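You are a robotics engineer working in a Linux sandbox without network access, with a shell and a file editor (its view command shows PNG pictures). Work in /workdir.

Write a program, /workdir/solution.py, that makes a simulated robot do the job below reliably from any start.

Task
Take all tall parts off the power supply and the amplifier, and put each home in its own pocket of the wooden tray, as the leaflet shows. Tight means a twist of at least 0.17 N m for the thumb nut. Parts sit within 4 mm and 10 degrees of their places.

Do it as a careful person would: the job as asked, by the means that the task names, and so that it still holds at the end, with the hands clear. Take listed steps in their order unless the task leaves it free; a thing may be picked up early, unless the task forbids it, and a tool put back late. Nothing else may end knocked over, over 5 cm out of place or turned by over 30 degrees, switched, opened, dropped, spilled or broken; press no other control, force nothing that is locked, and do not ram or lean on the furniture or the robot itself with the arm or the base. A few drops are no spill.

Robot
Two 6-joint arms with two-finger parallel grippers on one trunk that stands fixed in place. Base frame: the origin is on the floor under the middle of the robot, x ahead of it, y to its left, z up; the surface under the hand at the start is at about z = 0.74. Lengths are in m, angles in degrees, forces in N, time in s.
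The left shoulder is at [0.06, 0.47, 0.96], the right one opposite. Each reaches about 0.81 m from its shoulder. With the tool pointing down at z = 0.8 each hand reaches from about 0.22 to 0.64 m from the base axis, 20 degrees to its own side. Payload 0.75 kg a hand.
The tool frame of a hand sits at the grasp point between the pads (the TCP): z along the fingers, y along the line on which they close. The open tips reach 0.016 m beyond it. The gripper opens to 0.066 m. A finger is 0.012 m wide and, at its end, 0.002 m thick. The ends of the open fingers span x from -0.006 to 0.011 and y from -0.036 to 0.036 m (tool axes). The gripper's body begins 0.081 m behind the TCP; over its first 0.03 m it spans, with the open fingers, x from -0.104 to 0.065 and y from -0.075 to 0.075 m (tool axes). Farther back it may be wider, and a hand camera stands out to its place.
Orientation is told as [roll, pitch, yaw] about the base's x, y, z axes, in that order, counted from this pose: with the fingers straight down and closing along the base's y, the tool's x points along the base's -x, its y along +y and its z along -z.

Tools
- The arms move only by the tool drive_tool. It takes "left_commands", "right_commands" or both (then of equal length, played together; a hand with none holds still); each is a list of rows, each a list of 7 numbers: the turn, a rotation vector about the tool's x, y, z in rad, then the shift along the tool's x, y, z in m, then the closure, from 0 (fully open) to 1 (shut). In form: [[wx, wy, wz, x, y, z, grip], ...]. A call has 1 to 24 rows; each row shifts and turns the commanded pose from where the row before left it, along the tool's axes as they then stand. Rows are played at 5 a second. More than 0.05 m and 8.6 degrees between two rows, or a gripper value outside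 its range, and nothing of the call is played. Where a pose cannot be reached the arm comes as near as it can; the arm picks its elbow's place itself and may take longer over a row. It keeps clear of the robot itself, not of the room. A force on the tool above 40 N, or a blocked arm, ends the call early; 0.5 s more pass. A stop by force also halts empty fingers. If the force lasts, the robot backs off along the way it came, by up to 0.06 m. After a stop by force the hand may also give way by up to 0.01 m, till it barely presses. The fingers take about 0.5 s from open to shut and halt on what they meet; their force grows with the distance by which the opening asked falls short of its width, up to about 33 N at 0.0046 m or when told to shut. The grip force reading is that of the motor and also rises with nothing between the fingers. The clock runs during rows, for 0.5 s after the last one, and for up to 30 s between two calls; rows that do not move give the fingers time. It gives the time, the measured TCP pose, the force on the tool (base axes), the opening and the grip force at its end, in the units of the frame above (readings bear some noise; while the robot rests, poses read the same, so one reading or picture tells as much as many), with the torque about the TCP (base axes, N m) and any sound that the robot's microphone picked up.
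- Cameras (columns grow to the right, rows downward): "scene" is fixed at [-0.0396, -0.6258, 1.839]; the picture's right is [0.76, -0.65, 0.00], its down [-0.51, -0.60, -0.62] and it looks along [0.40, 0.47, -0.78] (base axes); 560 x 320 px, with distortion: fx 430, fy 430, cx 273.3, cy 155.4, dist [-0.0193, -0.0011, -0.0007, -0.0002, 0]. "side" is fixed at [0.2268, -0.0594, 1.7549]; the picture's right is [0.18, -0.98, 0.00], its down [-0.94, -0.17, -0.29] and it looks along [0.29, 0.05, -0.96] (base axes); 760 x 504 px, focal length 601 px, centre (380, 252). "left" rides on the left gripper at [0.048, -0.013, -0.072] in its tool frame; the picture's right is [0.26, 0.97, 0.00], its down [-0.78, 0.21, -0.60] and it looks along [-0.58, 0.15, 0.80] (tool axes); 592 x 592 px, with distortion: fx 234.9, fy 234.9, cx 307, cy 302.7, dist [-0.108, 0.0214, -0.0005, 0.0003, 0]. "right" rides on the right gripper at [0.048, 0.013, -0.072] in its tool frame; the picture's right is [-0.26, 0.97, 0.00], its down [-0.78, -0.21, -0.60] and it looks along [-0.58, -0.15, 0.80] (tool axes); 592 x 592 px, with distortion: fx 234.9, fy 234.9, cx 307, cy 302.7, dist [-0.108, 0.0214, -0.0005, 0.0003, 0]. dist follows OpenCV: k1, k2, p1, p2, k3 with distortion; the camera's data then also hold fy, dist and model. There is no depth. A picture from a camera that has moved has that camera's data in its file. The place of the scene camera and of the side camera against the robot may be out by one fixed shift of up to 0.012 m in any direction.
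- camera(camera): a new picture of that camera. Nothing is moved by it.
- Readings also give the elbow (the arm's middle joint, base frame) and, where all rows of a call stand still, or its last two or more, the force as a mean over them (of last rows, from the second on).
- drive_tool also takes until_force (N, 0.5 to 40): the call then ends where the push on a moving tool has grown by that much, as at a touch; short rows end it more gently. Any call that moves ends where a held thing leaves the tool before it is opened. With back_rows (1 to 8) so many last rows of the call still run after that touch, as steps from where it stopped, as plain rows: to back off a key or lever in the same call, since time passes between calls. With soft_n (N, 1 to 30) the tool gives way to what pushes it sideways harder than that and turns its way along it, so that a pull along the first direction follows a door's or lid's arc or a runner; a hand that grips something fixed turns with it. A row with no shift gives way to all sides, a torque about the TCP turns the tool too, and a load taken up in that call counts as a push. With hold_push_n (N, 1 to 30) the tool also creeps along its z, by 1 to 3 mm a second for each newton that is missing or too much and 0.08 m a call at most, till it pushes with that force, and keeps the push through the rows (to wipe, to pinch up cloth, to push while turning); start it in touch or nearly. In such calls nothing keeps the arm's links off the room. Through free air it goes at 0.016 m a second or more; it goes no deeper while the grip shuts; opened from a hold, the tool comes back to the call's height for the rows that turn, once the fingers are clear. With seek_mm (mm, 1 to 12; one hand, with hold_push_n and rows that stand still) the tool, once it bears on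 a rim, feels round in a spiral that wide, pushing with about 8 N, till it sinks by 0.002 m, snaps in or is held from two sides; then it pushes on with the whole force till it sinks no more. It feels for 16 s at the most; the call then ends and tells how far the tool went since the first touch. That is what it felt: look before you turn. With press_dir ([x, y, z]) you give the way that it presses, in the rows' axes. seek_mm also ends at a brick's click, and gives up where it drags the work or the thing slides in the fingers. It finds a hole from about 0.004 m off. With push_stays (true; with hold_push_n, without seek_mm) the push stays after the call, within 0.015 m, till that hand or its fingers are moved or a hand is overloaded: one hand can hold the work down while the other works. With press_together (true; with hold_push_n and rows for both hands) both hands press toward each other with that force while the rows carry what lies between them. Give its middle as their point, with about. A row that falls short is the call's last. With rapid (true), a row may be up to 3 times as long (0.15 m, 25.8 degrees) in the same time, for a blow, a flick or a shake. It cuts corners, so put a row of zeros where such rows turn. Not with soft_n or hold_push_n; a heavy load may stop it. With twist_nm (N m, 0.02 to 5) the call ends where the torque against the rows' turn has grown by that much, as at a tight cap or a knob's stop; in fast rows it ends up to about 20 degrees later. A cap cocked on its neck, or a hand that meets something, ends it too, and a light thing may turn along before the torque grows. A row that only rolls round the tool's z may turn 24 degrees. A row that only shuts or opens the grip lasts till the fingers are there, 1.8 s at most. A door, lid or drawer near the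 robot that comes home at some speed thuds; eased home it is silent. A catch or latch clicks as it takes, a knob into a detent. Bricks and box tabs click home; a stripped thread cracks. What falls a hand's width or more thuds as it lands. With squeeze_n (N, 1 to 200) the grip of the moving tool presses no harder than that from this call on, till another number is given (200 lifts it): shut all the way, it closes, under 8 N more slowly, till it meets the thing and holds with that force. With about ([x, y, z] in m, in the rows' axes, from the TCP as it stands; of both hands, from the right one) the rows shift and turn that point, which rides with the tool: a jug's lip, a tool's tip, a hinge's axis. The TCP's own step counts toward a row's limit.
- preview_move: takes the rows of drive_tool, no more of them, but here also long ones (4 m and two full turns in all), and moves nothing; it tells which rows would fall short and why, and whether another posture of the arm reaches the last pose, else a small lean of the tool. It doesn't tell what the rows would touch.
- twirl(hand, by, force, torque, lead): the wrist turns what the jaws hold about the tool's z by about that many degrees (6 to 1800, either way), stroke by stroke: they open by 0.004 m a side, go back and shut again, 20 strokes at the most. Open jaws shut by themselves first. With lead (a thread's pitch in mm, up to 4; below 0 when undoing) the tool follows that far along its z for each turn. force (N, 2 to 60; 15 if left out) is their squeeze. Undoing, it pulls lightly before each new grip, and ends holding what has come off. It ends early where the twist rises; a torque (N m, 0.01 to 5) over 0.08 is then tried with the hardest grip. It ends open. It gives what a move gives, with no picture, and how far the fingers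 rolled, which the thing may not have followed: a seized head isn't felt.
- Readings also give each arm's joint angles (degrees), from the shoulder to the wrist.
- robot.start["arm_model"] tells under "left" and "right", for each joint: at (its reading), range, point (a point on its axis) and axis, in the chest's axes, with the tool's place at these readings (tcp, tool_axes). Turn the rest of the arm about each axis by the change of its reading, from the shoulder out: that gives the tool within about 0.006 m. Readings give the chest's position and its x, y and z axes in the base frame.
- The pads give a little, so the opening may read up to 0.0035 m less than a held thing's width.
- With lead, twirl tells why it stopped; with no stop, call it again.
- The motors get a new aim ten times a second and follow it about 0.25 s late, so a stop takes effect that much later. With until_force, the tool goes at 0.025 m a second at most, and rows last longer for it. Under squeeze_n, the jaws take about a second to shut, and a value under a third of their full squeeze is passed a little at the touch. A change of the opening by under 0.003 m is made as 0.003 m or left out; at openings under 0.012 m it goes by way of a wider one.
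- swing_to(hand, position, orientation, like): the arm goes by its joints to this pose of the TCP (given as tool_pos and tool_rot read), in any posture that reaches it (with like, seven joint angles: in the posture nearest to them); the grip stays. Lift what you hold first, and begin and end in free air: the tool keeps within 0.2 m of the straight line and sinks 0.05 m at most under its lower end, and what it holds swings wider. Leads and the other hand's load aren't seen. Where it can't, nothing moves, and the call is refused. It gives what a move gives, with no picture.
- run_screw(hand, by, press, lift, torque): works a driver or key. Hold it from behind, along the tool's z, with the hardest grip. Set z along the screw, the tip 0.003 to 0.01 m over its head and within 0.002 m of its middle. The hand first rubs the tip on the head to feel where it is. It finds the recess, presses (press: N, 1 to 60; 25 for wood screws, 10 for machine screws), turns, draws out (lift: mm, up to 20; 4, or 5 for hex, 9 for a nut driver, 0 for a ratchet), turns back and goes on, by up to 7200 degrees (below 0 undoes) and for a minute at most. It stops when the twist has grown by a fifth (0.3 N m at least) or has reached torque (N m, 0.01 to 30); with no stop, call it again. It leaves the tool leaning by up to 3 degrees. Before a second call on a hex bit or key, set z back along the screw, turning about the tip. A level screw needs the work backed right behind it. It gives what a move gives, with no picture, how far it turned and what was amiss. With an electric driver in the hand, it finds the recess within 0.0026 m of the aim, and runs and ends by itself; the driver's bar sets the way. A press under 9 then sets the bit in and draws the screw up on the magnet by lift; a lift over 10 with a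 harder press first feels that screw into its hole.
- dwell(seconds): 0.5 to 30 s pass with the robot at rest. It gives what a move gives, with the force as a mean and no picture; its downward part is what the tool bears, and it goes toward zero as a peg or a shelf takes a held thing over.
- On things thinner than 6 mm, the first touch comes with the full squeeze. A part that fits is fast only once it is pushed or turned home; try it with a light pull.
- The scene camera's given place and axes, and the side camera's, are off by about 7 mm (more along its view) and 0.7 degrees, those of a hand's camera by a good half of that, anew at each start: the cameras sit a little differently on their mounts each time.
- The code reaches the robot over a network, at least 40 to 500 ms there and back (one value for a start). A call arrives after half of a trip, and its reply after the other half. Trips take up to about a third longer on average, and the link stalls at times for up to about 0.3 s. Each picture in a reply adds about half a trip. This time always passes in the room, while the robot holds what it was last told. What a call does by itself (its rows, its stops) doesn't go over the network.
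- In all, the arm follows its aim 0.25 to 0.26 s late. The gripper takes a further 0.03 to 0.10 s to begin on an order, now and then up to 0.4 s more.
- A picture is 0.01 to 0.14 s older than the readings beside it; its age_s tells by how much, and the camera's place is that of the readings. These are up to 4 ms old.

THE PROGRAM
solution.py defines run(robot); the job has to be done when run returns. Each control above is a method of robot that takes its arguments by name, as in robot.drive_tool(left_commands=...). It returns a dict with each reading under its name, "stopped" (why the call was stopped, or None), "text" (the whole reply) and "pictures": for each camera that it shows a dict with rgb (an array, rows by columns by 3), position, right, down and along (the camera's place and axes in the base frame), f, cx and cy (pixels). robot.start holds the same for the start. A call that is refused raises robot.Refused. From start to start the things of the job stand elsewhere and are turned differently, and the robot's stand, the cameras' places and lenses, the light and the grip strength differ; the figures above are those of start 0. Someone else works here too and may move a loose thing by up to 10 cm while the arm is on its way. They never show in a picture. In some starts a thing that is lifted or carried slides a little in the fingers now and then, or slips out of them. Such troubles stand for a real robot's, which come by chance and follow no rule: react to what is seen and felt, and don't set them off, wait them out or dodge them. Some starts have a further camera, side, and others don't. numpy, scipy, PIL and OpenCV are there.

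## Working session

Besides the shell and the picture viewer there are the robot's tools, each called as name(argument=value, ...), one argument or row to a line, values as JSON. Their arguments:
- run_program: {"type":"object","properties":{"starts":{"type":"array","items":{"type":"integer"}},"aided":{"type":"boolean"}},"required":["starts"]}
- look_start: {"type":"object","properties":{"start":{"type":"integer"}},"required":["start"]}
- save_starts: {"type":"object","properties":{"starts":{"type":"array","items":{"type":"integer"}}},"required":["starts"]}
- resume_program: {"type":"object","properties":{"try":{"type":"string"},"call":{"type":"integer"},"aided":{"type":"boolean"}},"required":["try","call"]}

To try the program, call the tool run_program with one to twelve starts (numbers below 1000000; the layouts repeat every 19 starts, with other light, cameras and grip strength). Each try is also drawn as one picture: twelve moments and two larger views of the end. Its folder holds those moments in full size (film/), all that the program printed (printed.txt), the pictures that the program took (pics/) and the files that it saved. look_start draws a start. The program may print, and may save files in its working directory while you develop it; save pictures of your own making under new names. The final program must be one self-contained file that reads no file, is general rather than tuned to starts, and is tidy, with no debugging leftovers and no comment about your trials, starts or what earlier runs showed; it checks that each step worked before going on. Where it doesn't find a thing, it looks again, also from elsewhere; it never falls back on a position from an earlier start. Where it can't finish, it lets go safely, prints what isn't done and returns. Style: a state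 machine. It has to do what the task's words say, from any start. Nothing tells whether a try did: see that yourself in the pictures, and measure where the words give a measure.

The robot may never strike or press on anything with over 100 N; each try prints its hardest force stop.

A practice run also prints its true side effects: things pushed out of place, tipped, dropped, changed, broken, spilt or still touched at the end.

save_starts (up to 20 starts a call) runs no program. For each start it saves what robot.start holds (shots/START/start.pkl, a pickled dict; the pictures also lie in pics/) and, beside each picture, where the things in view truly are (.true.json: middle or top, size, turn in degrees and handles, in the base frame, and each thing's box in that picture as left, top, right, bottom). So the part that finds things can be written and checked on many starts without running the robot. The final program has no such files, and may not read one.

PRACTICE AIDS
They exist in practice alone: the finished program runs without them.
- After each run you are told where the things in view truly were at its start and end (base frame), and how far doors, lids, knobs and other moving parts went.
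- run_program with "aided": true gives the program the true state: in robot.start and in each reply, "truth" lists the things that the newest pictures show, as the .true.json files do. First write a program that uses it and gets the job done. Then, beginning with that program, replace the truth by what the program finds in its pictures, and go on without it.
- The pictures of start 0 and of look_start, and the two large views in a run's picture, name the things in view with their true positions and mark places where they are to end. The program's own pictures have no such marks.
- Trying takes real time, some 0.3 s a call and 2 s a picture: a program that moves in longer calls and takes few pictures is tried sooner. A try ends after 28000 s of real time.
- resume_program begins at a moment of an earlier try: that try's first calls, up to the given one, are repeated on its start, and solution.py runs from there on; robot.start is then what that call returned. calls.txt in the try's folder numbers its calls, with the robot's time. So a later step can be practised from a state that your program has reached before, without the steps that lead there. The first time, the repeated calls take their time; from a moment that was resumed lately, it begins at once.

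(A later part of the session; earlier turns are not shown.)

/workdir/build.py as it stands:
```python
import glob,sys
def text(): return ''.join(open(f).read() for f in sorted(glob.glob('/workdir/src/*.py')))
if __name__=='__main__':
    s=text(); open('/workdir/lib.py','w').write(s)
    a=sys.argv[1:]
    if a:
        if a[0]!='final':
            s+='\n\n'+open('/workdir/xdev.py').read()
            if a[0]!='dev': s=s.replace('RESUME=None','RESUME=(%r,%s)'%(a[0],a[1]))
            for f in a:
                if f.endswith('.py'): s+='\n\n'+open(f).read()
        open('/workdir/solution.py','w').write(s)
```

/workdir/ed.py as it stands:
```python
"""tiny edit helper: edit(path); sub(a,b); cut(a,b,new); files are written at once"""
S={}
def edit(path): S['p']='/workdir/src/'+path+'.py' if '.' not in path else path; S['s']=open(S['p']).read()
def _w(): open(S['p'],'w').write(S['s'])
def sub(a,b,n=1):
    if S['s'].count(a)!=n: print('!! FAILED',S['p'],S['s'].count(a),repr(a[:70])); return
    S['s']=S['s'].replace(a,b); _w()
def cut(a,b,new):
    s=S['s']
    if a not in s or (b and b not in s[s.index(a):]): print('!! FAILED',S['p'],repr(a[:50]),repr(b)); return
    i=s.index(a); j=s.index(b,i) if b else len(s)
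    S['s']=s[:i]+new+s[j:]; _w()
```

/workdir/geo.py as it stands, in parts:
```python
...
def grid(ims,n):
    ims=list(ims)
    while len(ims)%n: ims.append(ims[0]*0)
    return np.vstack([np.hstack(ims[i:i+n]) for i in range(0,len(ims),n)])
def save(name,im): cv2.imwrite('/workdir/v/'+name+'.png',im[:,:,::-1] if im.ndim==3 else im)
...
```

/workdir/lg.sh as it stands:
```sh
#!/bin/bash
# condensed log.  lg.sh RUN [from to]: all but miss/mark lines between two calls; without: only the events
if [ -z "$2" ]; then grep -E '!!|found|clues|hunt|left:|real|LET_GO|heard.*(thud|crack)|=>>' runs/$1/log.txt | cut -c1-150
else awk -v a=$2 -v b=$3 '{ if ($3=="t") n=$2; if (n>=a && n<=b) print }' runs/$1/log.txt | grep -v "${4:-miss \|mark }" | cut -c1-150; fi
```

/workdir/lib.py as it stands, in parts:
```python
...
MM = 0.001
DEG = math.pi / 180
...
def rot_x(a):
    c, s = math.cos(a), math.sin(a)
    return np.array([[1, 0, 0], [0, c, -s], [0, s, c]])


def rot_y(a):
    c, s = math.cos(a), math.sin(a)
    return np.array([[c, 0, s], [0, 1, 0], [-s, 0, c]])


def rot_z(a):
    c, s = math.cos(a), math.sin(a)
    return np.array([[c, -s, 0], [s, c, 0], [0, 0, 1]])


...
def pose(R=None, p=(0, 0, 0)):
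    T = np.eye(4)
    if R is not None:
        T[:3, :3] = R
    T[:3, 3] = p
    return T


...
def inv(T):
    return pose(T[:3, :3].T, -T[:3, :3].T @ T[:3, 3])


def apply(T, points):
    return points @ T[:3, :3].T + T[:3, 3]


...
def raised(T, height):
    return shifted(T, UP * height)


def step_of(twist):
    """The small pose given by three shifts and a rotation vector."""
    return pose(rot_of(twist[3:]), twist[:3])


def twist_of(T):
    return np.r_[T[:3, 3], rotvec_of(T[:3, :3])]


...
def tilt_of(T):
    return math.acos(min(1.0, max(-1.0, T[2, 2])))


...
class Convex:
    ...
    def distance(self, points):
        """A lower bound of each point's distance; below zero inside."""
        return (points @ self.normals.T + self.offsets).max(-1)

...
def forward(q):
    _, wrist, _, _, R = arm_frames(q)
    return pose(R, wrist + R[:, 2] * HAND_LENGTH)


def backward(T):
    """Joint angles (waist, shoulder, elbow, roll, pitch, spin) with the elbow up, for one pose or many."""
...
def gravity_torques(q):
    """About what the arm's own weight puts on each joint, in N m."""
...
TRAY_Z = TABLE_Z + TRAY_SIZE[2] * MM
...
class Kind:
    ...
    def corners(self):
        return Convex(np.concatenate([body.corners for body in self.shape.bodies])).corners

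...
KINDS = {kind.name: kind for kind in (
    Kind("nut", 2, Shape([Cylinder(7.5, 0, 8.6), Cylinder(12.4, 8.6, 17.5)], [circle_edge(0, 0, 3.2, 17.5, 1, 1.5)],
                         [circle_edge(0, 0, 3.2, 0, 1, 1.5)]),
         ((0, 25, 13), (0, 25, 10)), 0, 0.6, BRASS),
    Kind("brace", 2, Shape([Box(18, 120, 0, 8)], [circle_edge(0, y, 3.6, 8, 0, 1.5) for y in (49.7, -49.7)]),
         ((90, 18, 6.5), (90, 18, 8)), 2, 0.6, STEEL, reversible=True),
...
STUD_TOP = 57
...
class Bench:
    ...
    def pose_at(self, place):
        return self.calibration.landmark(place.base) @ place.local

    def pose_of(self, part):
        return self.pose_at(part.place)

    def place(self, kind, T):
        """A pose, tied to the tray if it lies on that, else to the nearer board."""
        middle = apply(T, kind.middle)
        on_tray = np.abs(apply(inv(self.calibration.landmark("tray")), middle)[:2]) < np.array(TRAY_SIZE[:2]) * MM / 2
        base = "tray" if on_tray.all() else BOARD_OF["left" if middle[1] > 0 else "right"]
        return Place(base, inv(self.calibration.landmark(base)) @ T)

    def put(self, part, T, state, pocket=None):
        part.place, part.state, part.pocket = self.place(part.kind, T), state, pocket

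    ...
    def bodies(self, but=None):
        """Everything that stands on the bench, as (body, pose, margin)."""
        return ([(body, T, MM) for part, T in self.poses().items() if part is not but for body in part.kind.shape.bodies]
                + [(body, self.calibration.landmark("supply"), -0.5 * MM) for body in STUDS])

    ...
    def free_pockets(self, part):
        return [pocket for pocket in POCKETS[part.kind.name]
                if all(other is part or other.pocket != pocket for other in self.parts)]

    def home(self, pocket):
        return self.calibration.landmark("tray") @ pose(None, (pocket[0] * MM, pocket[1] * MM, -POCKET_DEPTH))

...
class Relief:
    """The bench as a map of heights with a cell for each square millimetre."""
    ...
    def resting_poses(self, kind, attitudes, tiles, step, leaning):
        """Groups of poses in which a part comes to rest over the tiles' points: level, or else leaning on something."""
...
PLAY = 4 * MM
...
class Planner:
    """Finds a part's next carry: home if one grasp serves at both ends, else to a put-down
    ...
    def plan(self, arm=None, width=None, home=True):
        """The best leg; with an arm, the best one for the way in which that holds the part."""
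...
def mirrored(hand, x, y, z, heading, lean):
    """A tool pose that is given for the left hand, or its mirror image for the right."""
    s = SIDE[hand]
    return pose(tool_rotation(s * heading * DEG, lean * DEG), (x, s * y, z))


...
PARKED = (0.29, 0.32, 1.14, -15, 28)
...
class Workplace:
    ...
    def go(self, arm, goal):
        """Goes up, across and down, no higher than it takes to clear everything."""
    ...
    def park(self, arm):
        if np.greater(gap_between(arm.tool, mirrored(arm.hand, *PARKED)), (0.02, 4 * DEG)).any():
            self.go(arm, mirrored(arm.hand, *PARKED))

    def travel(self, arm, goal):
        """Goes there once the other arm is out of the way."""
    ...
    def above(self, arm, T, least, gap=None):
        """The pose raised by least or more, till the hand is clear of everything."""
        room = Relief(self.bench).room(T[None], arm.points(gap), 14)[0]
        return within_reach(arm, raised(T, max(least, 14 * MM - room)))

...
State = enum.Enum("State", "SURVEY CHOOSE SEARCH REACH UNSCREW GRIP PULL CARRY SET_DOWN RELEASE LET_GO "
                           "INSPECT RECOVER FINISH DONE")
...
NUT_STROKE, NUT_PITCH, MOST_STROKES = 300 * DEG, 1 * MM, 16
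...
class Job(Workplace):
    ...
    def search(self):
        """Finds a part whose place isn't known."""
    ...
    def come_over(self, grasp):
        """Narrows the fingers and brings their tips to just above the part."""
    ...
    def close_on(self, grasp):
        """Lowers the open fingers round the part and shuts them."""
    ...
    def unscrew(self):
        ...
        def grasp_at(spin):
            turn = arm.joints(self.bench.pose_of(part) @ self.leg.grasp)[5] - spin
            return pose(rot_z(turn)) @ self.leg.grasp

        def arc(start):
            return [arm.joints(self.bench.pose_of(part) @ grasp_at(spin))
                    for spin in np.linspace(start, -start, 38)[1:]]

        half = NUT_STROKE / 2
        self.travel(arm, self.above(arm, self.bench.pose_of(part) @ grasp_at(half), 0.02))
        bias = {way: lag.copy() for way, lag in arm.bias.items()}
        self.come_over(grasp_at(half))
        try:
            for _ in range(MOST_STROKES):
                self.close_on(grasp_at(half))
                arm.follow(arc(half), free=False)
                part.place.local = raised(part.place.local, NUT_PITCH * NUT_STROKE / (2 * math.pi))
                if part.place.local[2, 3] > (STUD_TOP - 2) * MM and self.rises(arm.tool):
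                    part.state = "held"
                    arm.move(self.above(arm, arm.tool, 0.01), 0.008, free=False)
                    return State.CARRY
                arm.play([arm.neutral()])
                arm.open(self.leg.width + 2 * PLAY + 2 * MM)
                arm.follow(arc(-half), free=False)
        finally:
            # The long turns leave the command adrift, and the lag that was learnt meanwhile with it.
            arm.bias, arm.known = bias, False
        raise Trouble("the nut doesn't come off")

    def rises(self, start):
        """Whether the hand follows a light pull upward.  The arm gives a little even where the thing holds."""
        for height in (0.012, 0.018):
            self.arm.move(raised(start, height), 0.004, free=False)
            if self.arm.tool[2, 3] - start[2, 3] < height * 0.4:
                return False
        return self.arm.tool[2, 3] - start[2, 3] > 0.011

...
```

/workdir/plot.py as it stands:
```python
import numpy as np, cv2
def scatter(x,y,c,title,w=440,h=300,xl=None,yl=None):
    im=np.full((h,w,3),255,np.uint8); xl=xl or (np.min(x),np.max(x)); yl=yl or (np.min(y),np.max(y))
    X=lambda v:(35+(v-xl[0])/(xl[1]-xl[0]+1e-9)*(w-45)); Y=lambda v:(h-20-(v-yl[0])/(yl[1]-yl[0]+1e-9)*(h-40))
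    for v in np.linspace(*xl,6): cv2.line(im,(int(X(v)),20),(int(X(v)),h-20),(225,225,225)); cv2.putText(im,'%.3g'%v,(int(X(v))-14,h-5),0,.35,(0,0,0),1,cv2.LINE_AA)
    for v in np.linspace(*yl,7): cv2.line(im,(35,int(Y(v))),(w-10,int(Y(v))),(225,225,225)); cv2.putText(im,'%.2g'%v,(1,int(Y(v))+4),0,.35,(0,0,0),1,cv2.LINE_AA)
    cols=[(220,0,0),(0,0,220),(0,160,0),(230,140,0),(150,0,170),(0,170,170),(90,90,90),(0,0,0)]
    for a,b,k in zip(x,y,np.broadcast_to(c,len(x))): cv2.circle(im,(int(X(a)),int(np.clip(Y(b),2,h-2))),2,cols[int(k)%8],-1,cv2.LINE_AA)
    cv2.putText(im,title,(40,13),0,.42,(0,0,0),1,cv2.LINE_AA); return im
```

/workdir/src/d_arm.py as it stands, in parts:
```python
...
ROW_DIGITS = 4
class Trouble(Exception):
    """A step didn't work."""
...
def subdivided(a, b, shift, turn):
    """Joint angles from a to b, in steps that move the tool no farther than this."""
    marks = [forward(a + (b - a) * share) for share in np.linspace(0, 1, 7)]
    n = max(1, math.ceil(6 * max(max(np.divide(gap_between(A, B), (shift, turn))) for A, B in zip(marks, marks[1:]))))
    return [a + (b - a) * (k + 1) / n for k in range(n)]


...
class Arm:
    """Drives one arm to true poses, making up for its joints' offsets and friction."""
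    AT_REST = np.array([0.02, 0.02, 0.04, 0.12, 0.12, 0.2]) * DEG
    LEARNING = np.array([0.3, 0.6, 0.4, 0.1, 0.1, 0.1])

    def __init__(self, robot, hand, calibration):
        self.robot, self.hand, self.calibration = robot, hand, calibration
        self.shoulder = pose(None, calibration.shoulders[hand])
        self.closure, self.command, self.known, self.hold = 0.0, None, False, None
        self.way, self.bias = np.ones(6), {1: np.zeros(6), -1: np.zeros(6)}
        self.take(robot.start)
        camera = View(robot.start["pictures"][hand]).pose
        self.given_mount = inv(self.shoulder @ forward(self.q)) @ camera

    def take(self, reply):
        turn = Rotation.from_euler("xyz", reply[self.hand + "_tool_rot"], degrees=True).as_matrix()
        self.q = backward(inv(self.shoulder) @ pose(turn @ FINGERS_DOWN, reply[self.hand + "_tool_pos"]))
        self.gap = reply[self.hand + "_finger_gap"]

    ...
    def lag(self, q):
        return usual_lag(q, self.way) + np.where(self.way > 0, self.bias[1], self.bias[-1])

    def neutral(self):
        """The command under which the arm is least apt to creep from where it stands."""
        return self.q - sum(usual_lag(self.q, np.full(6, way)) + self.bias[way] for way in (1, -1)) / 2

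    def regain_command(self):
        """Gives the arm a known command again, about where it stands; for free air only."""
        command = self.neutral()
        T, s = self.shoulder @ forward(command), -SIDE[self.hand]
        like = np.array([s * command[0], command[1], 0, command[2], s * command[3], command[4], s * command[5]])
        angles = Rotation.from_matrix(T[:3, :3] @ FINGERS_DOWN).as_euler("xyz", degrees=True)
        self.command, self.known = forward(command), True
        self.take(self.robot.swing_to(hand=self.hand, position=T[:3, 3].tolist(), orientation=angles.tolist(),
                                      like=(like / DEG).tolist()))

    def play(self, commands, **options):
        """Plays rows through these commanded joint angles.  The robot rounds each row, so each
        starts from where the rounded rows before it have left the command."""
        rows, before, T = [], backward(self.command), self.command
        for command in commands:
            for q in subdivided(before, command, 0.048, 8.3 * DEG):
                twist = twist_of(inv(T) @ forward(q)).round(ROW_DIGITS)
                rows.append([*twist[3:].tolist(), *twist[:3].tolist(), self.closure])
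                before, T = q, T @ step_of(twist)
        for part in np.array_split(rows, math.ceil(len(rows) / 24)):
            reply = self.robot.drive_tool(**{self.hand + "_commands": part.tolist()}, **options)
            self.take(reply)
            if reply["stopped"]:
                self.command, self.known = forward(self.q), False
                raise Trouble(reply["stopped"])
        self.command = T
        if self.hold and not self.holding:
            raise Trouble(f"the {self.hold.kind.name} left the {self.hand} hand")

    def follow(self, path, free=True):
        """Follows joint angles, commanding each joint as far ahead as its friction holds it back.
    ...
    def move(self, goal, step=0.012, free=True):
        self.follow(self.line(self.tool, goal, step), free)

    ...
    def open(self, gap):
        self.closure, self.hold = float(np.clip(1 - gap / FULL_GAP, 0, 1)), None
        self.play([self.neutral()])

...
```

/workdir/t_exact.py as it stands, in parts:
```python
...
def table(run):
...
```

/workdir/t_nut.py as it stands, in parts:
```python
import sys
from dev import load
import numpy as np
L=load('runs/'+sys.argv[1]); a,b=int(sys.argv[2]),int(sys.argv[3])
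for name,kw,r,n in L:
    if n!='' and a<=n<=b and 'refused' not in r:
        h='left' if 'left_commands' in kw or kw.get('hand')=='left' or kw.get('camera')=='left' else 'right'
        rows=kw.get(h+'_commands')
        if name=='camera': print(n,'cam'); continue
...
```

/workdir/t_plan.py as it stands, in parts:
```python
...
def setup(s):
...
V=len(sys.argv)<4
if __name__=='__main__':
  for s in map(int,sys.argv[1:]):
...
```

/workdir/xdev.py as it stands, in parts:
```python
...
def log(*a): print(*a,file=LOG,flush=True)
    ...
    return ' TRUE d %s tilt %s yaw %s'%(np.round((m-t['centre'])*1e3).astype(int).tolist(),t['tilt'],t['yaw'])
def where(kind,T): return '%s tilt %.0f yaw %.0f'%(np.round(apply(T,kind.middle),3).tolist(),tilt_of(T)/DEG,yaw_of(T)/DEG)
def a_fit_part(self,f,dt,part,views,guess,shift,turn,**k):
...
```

```bash
cd /workdir; python3 - <<'EOF'
from ed import *
edit('d_arm')
sub('''    """Drives one arm to true poses, making up for its joints' offsets and friction."""
''','''    """Drives one arm to true poses, making up for its joints' offsets and friction.
    q holds the measured joint angles, command those last asked for, and aim the commanded pose."""
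''')
sub('''        self.closure, self.command, self.known, self.hold = 0.0, None, False, None
''','''        self.closure, self.hold = 0.0, None
        self.command, self.aim, self.known = None, None, False
''')
sub('''        self.command, self.known = forward(command), True
''','''        self.command, self.aim, self.known = command, forward(command), True
''')
cut('''        """Plays rows through these commanded''','''        if self.hold and not self.holding:''','''        """Plays rows through these joint angles.  The robot rounds rows, so each makes up for the one before."""
        rows = []
        for command in commands:
            for q in subdivided(self.command, command, 0.048, 8.3 * DEG):
                twist = twist_of(inv(self.aim) @ forward(q)).round(ROW_DIGITS)
                rows.append([*twist[3:].tolist(), *twist[:3].tolist(), self.closure])
                self.command, self.aim = q, self.aim @ step_of(twist)
        for part in np.array_split(rows, math.ceil(len(rows) / 24)):
            reply = self.robot.drive_tool(**{self.hand + "_commands": part.tolist()}, **options)
            self.take(reply)
            if reply["stopped"]:
                self.command, self.aim, self.known = self.q, forward(self.q), False
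                raise Trouble(reply["stopped"])
''')
edit('g_work')
sub('''            self.go(arm, mirrored(arm.hand, *PARKED))
''','''            self.go(arm, mirrored(arm.hand, *PARKED))
            arm.known = False
''')
edit('h_states')
cut('''        bias = {way: lag.copy()''','''        raise Trouble("the nut doesn't come off")''','''        self.come_over(grasp_at(half))
        for _ in range(MOST_STROKES):
            self.close_on(grasp_at(half))
            arm.follow(arc(half), free=False)
            part.place.local = raised(part.place.local, NUT_PITCH * NUT_STROKE / (2 * math.pi))
            if part.place.local[2, 3] > (STUD_TOP - 2) * MM and self.rises(arm.tool):
                part.state = "held"
                arm.move(self.above(arm, arm.tool, 0.01), 0.008, free=False)
                return State.CARRY
            arm.play([arm.neutral()])
            arm.open(self.leg.width + 2 * PLAY + 2 * MM)
            arm.follow(arc(-half), free=False)
''')
EOF
./lg.sh 020_start110 55 180 zzz | grep -v 'mark ' | head -120; python3 t_nut.py 020_start110 108 140
```

```text
CHOOSE 56 t 115
  => 2s nut mounted left lean 0 cost 3.0  [0.403, 0.026, 0.761] tilt 0 yaw -120
  reach 59 t 143
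    fit nut [61] 0.58 76 | 0.4 -0.1 -0.0 | 0.0 0.0 -0.0
  unscrew 61 t 149
      miss -1.5 0.6 -0.8 c 64
      miss 0.6 -0.5 -0.0 c 65
      miss 0.6 -0.5 -0.0 c 65
      miss 0.6 -0.5 -0.0 c 65
      miss 0.6 -0.5 -0.0 c 65
      miss 0.6 -0.5 -0.0 c 65
      miss 0.6 -0.5 -0.0 c 65
      miss 0.2 0.0 -0.4 c 73
      miss 0.2 0.0 -0.4 c 73
      miss 0.2 0.0 -0.4 c 73
      miss 0.2 0.0 -0.4 c 73
      miss 0.2 0.0 -0.4 c 73
      miss 0.2 0.0 -0.4 c 73
      miss 2.5 -0.6 3.5 c 81
      miss -1.5 -0.6 -1.8 c 82
      miss 0.8 -0.8 0.9 c 83
      miss 0.8 -0.8 0.9 c 83
      miss 0.8 -0.8 0.9 c 83
      miss 0.8 -0.8 0.9 c 83
      miss 0.8 -0.8 0.9 c 83
      miss 0.6 -0.4 0.8 c 91
      miss 0.6 -0.4 0.8 c 91
      miss 0.6 -0.4 0.8 c 91
      miss 0.6 -0.4 0.8 c 91
      miss 0.6 -0.4 0.8 c 91
      miss 0.6 -0.4 0.8 c 91
      miss -0.4 0.4 1.0 c 99
      miss -0.4 0.4 1.0 c 99
      miss -0.4 0.4 1.0 c 99
      miss -0.4 0.4 1.0 c 99
      miss -0.4 0.4 1.0 c 99
      miss -0.4 0.4 1.0 c 99
      miss 0.3 0.5 2.4 c 107
      miss -1.2 0.1 0.2 c 108
      miss -1.2 0.1 0.2 c 108
      miss -1.2 0.1 0.2 c 108
      miss -1.2 0.1 0.2 c 108
      miss -1.2 0.1 0.2 c 108
      miss -1.2 0.1 0.2 c 108
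  !! unscrew nut 113 stopped in row 3 (left hand): the held thing left the tool; the commanded pose is now the measured one
  recover 113 t 293
CHOOSE 114 t 295
  => 2s nut mounted left lean 0 cost 3.0  [0.403, 0.026, 0.761] tilt 0 yaw -120
  reach 119 t 302
    fit nut [121] 0.55 76 | 0.1 0.2 -0.0 | -0.0 0.0 -0.0
  unscrew 121 t 308
      miss -0.1 2.1 1.1 c 124
      miss -0.8 0.2 -1.1 c 125
      miss 0.6 -0.3 -0.3 c 126
      miss 0.6 -0.3 -0.3 c 126
      miss 0.6 -0.3 -0.3 c 126
      miss 0.6 -0.3 -0.3 c 126
      miss 0.6 -0.3 -0.3 c 126
      miss 0.6 -0.3 -0.3 c 126
      miss 0.5 0.9 0.3 c 135
      miss 0.5 0.9 0.3 c 135
      miss 0.5 0.9 0.3 c 135
      miss 0.5 0.9 0.3 c 135
      miss 0.5 0.9 0.3 c 135
      miss 0.5 0.9 0.3 c 135
  carry 141 t 360
  =>> 1s nut held left lean 0 cost 3.0  [0.403, 0.021, 0.761] tilt 0 yaw 30
  carry 141 t 360
    held 145 0.45 51 | -0.2 0.1 -0.3 | 0.0 0.8 -0.0 
    held 145 0.50 51 | -1.1 0.4 1.1 | -0.3 -0.7 -0.1 
  set_down 145 t 368
      miss -1.9 2.1 -2.7 c 146
      miss 3.4 -4.6 6.7 c 147
      miss 1.4 -0.2 -1.0 c 148
      miss 1.5 -0.1 0.4 c 149
  release 149 t 375
    fit nut [154] 0.59 77 | -0.6 -0.2 -0.1 | 0.0 -0.0 -0.0
    fit nut [154] 0.62 76 | -0.3 -0.4 -0.9 | 0.6 -0.7 -0.0
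CHOOSE 154 t 381
  => 0s nut loose right lean 10 cost 0.2 stance 0.0 home
  reach 157 t 386
    fit nut [159] 0.56 77 | -0.2 0.9 0.0 | -0.0 -0.0 -0.0
  grip 159 t 391
      miss 1.7 -2.1 1.9 c 161
      miss 0.5 -2.1 0.4 c 162
      miss 0.6 -1.0 0.6 c 164
      miss 0.6 -1.0 0.6 c 164
      miss 0.6 -1.0 0.6 c 164
      miss 0.6 -1.0 0.6 c 164
      miss 0.6 -1.0 0.6 c 164
      miss 0.6 -1.0 0.6 c 164
  pull 165 t 400
  carry 167 t 403
    held 169 0.63 58 | 0.0 -0.2 -0.1 | -0.0 1.3 0.0 
  set_down 169 t 406
      miss -1.1 -2.3 -1.5 c 170
      miss -2.0 -1.5 -0.8 c 171
      miss 2.9 1.2 2.6 c 172
      miss 1.3 0.4 -0.1 c 174
  release 174 t 414
    fit nut [179] 0.67 77 | -0.3 0.7 -0.1 | -0.0 0.0 -0.0
    fit nut [179] 0.68 77 | -0.0 0.8 -0.7 | 0.2 0.1 0.0
CHOOSE 179 t 419
  => 1s nut mounted left lean 0 cost 3.1  [0.403, 0.029, 0.761] tilt 0 yaw -120
108 drive 4 g0.47 [0.5563 0.3295 0.8278] spin -150 gap 35.1 F [4.1, -0.5, 3.5] gf 0.2  
109 drive 2 g1.00 [0.5559 0.3292 0.8281] spin -150 gap 23.1 F [-11.6, 3.7, -9.9] gf 32.7  
110 drive 21 g1.00 [0.5646 0.329  0.8285] spin 4 gap 23.1 F [-13.2, 2.2, 0.4] gf 33.3  
111 drive 20 g1.00 [0.5573 0.3334 0.8292] spin 150 gap 23.1 F [11.4, -3.5, -7.3] gf 33.1  
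112 drive 7 g1.00 [0.5564 0.3341 0.8343] spin 150 gap 22.9 F [2.0, 0.9, -20.4] gf 33.4  
113 drive 7 g1.00 [0.5563 0.3338 0.8417] spin 150 gap 0.0 F [-2.1, 0.6, -0.1] gf 26.1  stopped in row 3 (left hand): the held thing left 
114 drive 6 g1.00 [0.5604 0.3324 0.8743] spin 150 gap 0.0 F [-3.1, 0.3, -7.5] gf 25.7  
115 swing   [0.5607 0.3325 0.8744] spin 150 gap 0.0 F [3.4, -1.9, -0.1] gf 25.7  
116 drive 24 g1.00 [0.298  0.315  1.1468] spin 28 gap 0.0 F [5.6, -4.4, 6.4] gf 25.8  
117 drive 1 g0.00 [0.2987 0.3167 1.1464] spin 28 gap 65.8 F [-0.8, -0.1, -0.2] gf 0.0  
118 cam
119 cam
120 drive 17 g0.00 [0.5661 0.3298 0.8664] spin 2 gap 65.8 F [-15.8, 4.8, 0.1] gf 0.1  
121 cam
122 drive 24 g0.00 [0.5581 0.3274 0.8516] spin -150 gap 65.8 F [13.5, -5.3, -1.8] gf 0.0  
123 drive 1 g0.48 [0.5591 0.3276 0.8516] spin -150 gap 33.8 F [8.6, -2.7, 0.5] gf 0.1  
124 drive 4 g0.48 [0.5573 0.3317 0.8412] spin -150 gap 33.8 F [2.4, -1.6, 3.8] gf 0.1  
125 drive 4 g0.48 [0.5567 0.3297 0.8389] spin -150 gap 33.8 F [-14.0, 5.6, 0.6] gf 0.0  
126 drive 5 g0.48 [0.5581 0.3293 0.8282] spin -150 gap 33.8 F [-1.3, 0.4, 4.2] gf 0.1  
127 drive 2 g1.00 [0.5582 0.3295 0.8283] spin -150 gap 22.9 F [4.1, -1.8, 0.5] gf 32.9  
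128 drive 21 g1.00 [0.5625 0.3296 0.8285] spin 4 gap 22.9 F [-15.4, 4.7, 0.0] gf 33.1  
129 drive 20 g1.00 [0.5586 0.3319 0.8293] spin 150 gap 22.9 F [19.6, -4.8, -2.8] gf 32.2  
130 drive 7 g1.00 [0.5579 0.3323 0.8317] spin 150 gap 23.1 F [3.7, 0.6, -20.9] gf 32.5  
131 drive 1 g1.00 [0.5584 0.3325 0.8312] spin 150 gap 22.9 F [12.7, -3.7, 2.0] gf 32.8  
132 drive 1 g0.47 [0.5585 0.3327 0.8312] spin 150 gap 35.1 F [3.2, -1.0, -0.3] gf 0.0  
133 drive 21 g0.47 [0.5649 0.328  0.8319] spin -4 gap 35.1 F [-9.2, 2.7, 1.4] gf 0.0  
134 drive 20 g0.47 [0.558  0.3304 0.8294] spin -150 gap 35.1 F [16.6, -4.7, -2.2] gf 0.1  
135 drive 4 g0.47 [0.558  0.3304 0.8297] spin -150 gap 35.1 F [5.4, -1.1, -3.8] gf 0.1  
136 drive 2 g1.00 [0.5578 0.3294 0.83  ] spin -150 gap 23.1 F [1.5, 0.2, -0.7] gf 33.2  
137 drive 21 g1.00 [0.5633 0.3292 0.8305] spin -4 gap 23.1 F [-18.2, 4.3, -0.2] gf 32.8  
138 drive 21 g1.00 [0.5586 0.3317 0.83  ] spin 149 gap 23.1 F [16.3, -5.3, -3.0] gf 32.8  
139 drive 7 g1.00 [0.5593 0.3311 0.8415] spin 150 gap 23.1 F [2.0, -0.1, -5.8] gf 32.4  
140 drive 5 g1.00 [0.5585 0.3321 0.8468] spin 149 gap 23.1 F [-2.2, 1.0, -7.1] gf 33.1  
```

```bash
cd /workdir; cat > t_fr.py <<'EOF'
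from t_exact import *
from plot import scatter
import geo
rows=[]
for ri,run in enumerate(['020_start1%02d'%i for i in (6,7,8,11)]):
  for k in table(run):
    if k['swing'] or len(k['path'])>6 or len(k['path'])<4: continue
    q=backward(k['M']); q0=backward(k['M0']); Q=backward(k['path']); G=gravity_torques(q)
    if G[1]<6.3: continue
    rows.append(np.r_[ri*2+(k['hand']=='right'),(q-q0)/DEG,(q-Q[-1])/DEG,(q0-Q[-1])/DEG,G,q/DEG])
a=np.array(rows); ims=[]
for j in range(5):
    dq,e,e0,G=a[:,1+j],a[:,7+j],a[:,13+j],a[:,19+j]
    lim={0:(-1.5,1.5),1:(-3,6),2:(-2.5,2.5),3:(-1.5,1.5),4:(-2,2)}[j]
    ims.append(scatter(e0,e,a[:,0],'joint %d: e after vs e if stuck'%j,xl=lim,yl=lim))
for j in (1,2):
  for s in (1,-1):
    w=a[:,1+j]*s>.15; ims.append(scatter(a[w,19+j],a[w,7+j],a[w,0],'joint %d way %d: e vs G'%(j,s)))
geo.save('rv',geo.grid(ims,3))
EOF
python3 t_fr.py
```

```text
(no output)
```

View /workdir/v/rv.png

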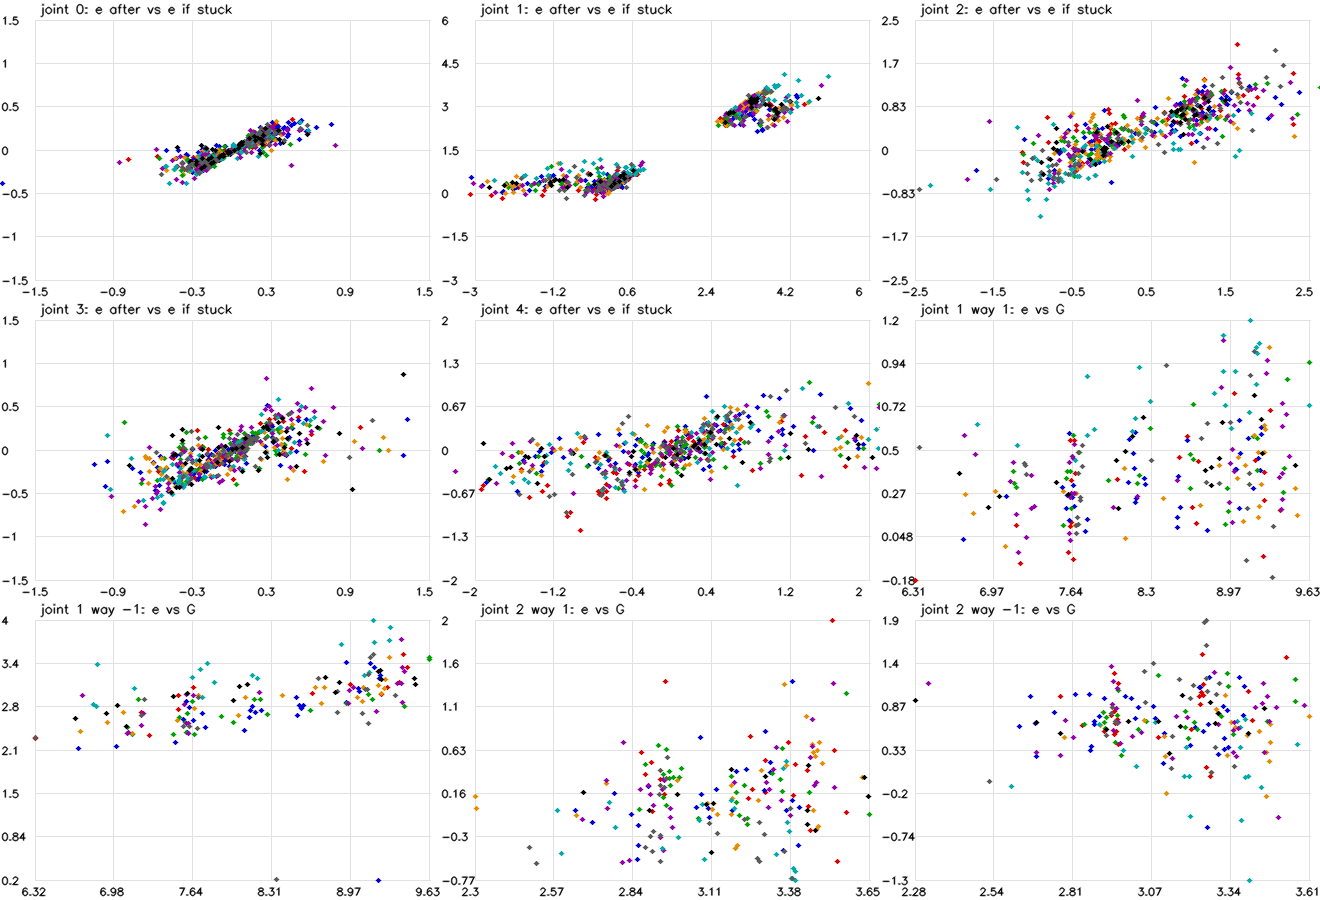

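```bash
cd /workdir; cat > t_sd.py <<'EOF'
import re,sys,glob,numpy as np,collections
rows=[]
for f in sorted(sum([glob.glob('runs/%s*/log.txt'%p) for p in sys.argv[1:]],[])):
    L=open(f).read().split('\n'); leg=''
    for i,l in enumerate(L):
        if l.startswith('  =>'): leg=l
        if l.startswith('  set_down') and leg.rstrip().endswith('home'):
            ms=[]; j=i+1
            while L[j].startswith('      '):
                if 'miss' in L[j]: ms.append([float(x) for x in L[j].split()[1:4]])
                j+=1
            if len(ms)<2: continue
            kind=re.search(r's (.*?) (mounted|loose|held)',leg).group(1)
            rows.append((kind,'missed' in L[j],np.hypot(*ms[-2][:2])<1.01 and abs(ms[-2][2])<2.05,np.hypot(*ms[-1][:2]),len(ms)-1,[np.hypot(*m[:2]) for m in ms[:-1]],[m[2] for m in ms[:-1]],ms[-1][2]))
for ok in (True,False):
    r=[x for x in rows if x[2]==ok]; print('settled',ok,len(r),'missed',sum(x[1] for x in r),'final xy of the missed',np.round([x[3] for x in r if x[1]],1))
c=collections.Counter((x[0],x[1]) for x in rows); print({k:(c[k,True],c[k,False]) for k,_ in c})
for t in range(6):
    v=[x[5][t] for x in rows if len(x[5])>t]; z=[x[6][t] for x in rows if len(x[5])>t]
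    if v: print('try',t,len(v),'xy quartiles',np.percentile(v,[25,50,75,95]).round(1),'z',np.percentile(z,[5,25,50,75,95]).round(1))
EOF
python3 t_sd.py 020 019 018 016
```

```text
settled True 152 missed 15 final xy of the missed [4.9 3.8 3.5 3.1 1.6 2.6 1.  1.7 0.1 3.5 4.4 4.6 3.2 2.5 2.1]
settled False 104 missed 20 final xy of the missed [1.6 2.6 2.2 3.4 2.9 3.9 1.1 6.5 2.4 2.4 2.3 1.3 2.3 4.  1.9 5.5 4.6 2.3
 2.7 2.7]
{'nut': (4, 28), 'brace': (8, 14), 'cover': (5, 12), 'narrow coil': (0, 25), 'wide coil': (0, 13), 'choke': (1, 26), 'transformer': (0, 14), 'short block': (1, 13), 'slim capacitor': (9, 27), 'long block': (1, 23), 'fat capacitor': (6, 26)}
try 0 256 xy quartiles [0.9 1.4 2.  3.3] z [-3.3 -1.3 -0.1  0.8  2.1]
try 1 210 xy quartiles [0.8 1.1 1.8 2.9] z [-3.  -1.5 -0.6  0.5  2.2]
try 2 161 xy quartiles [0.8 1.2 1.8 2.8] z [-2.8 -1.2  0.   1.1  2.7]
```

```bash
cd /workdir; cat > t_mc.py <<'EOF'
"""random drops: can the planner bring the part home?"""
import sys,pickle,os,time
from t_plan import *
def sample(seed):
    rng=np.random.default_rng(seed); s=int(rng.integers(19)); B=setup(s)
    order=sorted(B.parts,key=lambda p:list(KINDS).index(p.kind.name)); k=int(rng.integers(17))
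    for p in order[:k]:
        pk=B.free_pockets(p); pk=pk[rng.integers(len(pk))]; B.put(p,B.home(pk),'home',pk)
    part=order[k]; kind=part.kind; a=B.pose_of(part)[:3,3]; b=B.home(B.free_pockets(part)[0])[:3,3]
    relief=Relief(B,but=part); edge=B.table()[0,3]
    for _ in range(50):
        u=rng.random(); at=a if u<.3 else b if u<.55 else a+(b-a)*rng.random() if u<.88 else np.array([edge+.04,0,0])
        at=at+np.r_[rng.normal(0,.022,2),0]
        if at[0]<edge+.012: continue
        R=[np.eye(3),rot_y(math.pi),rot_y(math.pi/2),rot_x(math.pi/2),rot_y(-math.pi/2),rot_x(-math.pi/2)]
        h=np.array([np.ptp(kind.corners@r[2]) for r in R]); w=(h.min()/h)**3*np.array([2,.7*(not kind.reversible),1,1,1,1])
        if kind.reversible and not kind.symmetry: w[2:]*=.1
        if not kind.symmetry: w[3]=w[5]=0
        side=rot_z(rng.uniform(0,2*math.pi))@R[rng.choice(6,p=w/w.sum())]
        att=pose(side)
        pts=at+np.array(list(itertools.product(np.linspace(-.006,.006,5),np.linspace(-.006,.006,5),[0])))
        G=[g for lean in (False,True) for g in relief.resting_poses(kind,[att],[pts],8*DEG,lean)]
        if not G: continue
        G=np.concatenate(G); z=G[:,2,:3]@kind.middle+G[:,2,3]+rng.random(len(G))*1e-4; T=G[z.argmin()]
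        cloud=apply(T,kind.cloud)
        if cloud[:,2].min()>TRAY_Z+.004 or min(body.distance(apply(inv(P),cloud)).min() for body,P,_ in B.bodies(part))<-.5*MM: continue
        B.put(part,T,'loose'); return B,part,s
def solve(B,part):
    txt=''; worst=0
    for n in range(6):
        leg=Planner(B,part).plan()
        if not np.isfinite(leg.cost): return False,txt+' !!!',n
        G=B.pose_at(leg.goal)
        txt+=' %s%d/%.0f:%.1f'%(leg.hand[0],round(math.atan2(-leg.grasp[2,0],-leg.grasp[2,2])/DEG),leg.width*1e3,leg.cost)+('' if leg.pocket else '@%.0f'%(tilt_of(G)/DEG))
        B.put(part,G,'home' if leg.pocket else 'loose',leg.pocket)
        if leg.pocket: return True,txt,n+1
    return False,txt+' LOOP',6
if __name__=='__main__':
    seeds=range(int(sys.argv[1]),int(sys.argv[2])) if len(sys.argv)==3 else map(int,sys.argv[2].split(','))
    for seed in seeds:
        B,part,s=sample(seed); T=B.pose_of(part); t=time.time()
        ok,txt,n=solve(B,part)
        print(seed,'ok' if ok else 'FAIL',n,'L%d'%s,part.kind.name,apply(T,part.kind.middle).round(3).tolist(),'tilt %.0f'%(tilt_of(T)/DEG),txt,'%.0fs'%(time.time()-t),flush=True)
EOF
python3 build.py; export OMP_NUM_THREADS=1 OPENBLAS_NUM_THREADS=1; (timeout 500 python3 t_mc.py 0 200 > v/mc0.txt &  timeout 500 python3 t_mc.py 200 400 > v/mc1.txt; wait); cat v/mc0.txt v/mc1.txt | awk '{print $2,$3}' | sort | uniq -c; grep -h FAIL v/mc0.txt v/mc1.txt | cut -c1-110
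```

```text
     29 FAIL 0
    261 ok 1
    102 ok 2
      8 ok 3
7 FAIL 0 L17 short block [0.461, -0.361, 0.756] tilt 90  !!! 2s
9 FAIL 0 L8 long block [0.569, -0.385, 0.757] tilt 90  !!! 1s
16 FAIL 0 L10 transformer [0.549, 0.412, 0.768] tilt 90  !!! 0s
23 FAIL 0 L0 slim capacitor [0.511, -0.335, 0.754] tilt 90  !!! 0s
28 FAIL 0 L12 long block [0.586, -0.405, 0.757] tilt 90  !!! 1s
32 FAIL 0 L16 brace [0.518, -0.052, 0.761] tilt 90  !!! 0s
37 FAIL 0 L3 slim capacitor [0.523, -0.324, 0.754] tilt 90  !!! 0s
76 FAIL 0 L10 long block [0.531, -0.252, 0.76] tilt 98  !!! 1s
108 FAIL 0 L0 long block [0.593, -0.447, 0.753] tilt 90  !!! 2s
124 FAIL 0 L16 long block [0.53, -0.099, 0.761] tilt 90  !!! 1s
131 FAIL 0 L8 short block [0.509, -0.321, 0.758] tilt 90  !!! 0s
132 FAIL 0 L16 brace [0.521, -0.017, 0.758] tilt 122  !!! 0s
136 FAIL 0 L18 brace [0.498, 0.396, 0.757] tilt 90  !!! 0s
146 FAIL 0 L16 long block [0.526, -0.082, 0.761] tilt 90  !!! 1s
163 FAIL 0 L8 long block [0.55, -0.091, 0.763] tilt 90  !!! 1s
177 FAIL 0 L13 choke [0.568, 0.073, 0.763] tilt 74  !!! 0s
192 FAIL 0 L15 slim capacitor [0.53, -0.337, 0.754] tilt 90  !!! 0s
198 FAIL 0 L7 long block [0.525, -0.131, 0.759] tilt 74  !!! 1s
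200 FAIL 0 L0 short block [0.49, -0.331, 0.756] tilt 90  !!! 2s
225 FAIL 0 L16 short block [0.461, -0.332, 0.756] tilt 90  !!! 2s
229 FAIL 0 L10 long block [0.583, -0.221, 0.749] tilt 90  !!! 1s
255 FAIL 0 L3 long block [0.54, -0.175, 0.761] tilt 90  !!! 1s
282 FAIL 0 L14 short block [0.411, -0.372, 0.756] tilt 90  !!! 3s
292 FAIL 0 L18 slim capacitor [0.44, -0.221, 0.758] tilt 180  !!! 0s
307 FAIL 0 L18 short block [0.307, -0.031, 0.748] tilt 90  !!! 2s
332 FAIL 0 L8 brace [0.542, 0.283, 0.752] tilt 0  !!! 0s
341 FAIL 0 L17 short block [0.415, 0.02, 0.75] tilt 90  !!! 1s
367 FAIL 0 L14 wide coil [0.529, 0.19, 0.76] tilt 122  !!! 2s
370 FAIL 0 L6 long block [0.557, -0.372, 0.757] tilt 90  !!! 2s
```

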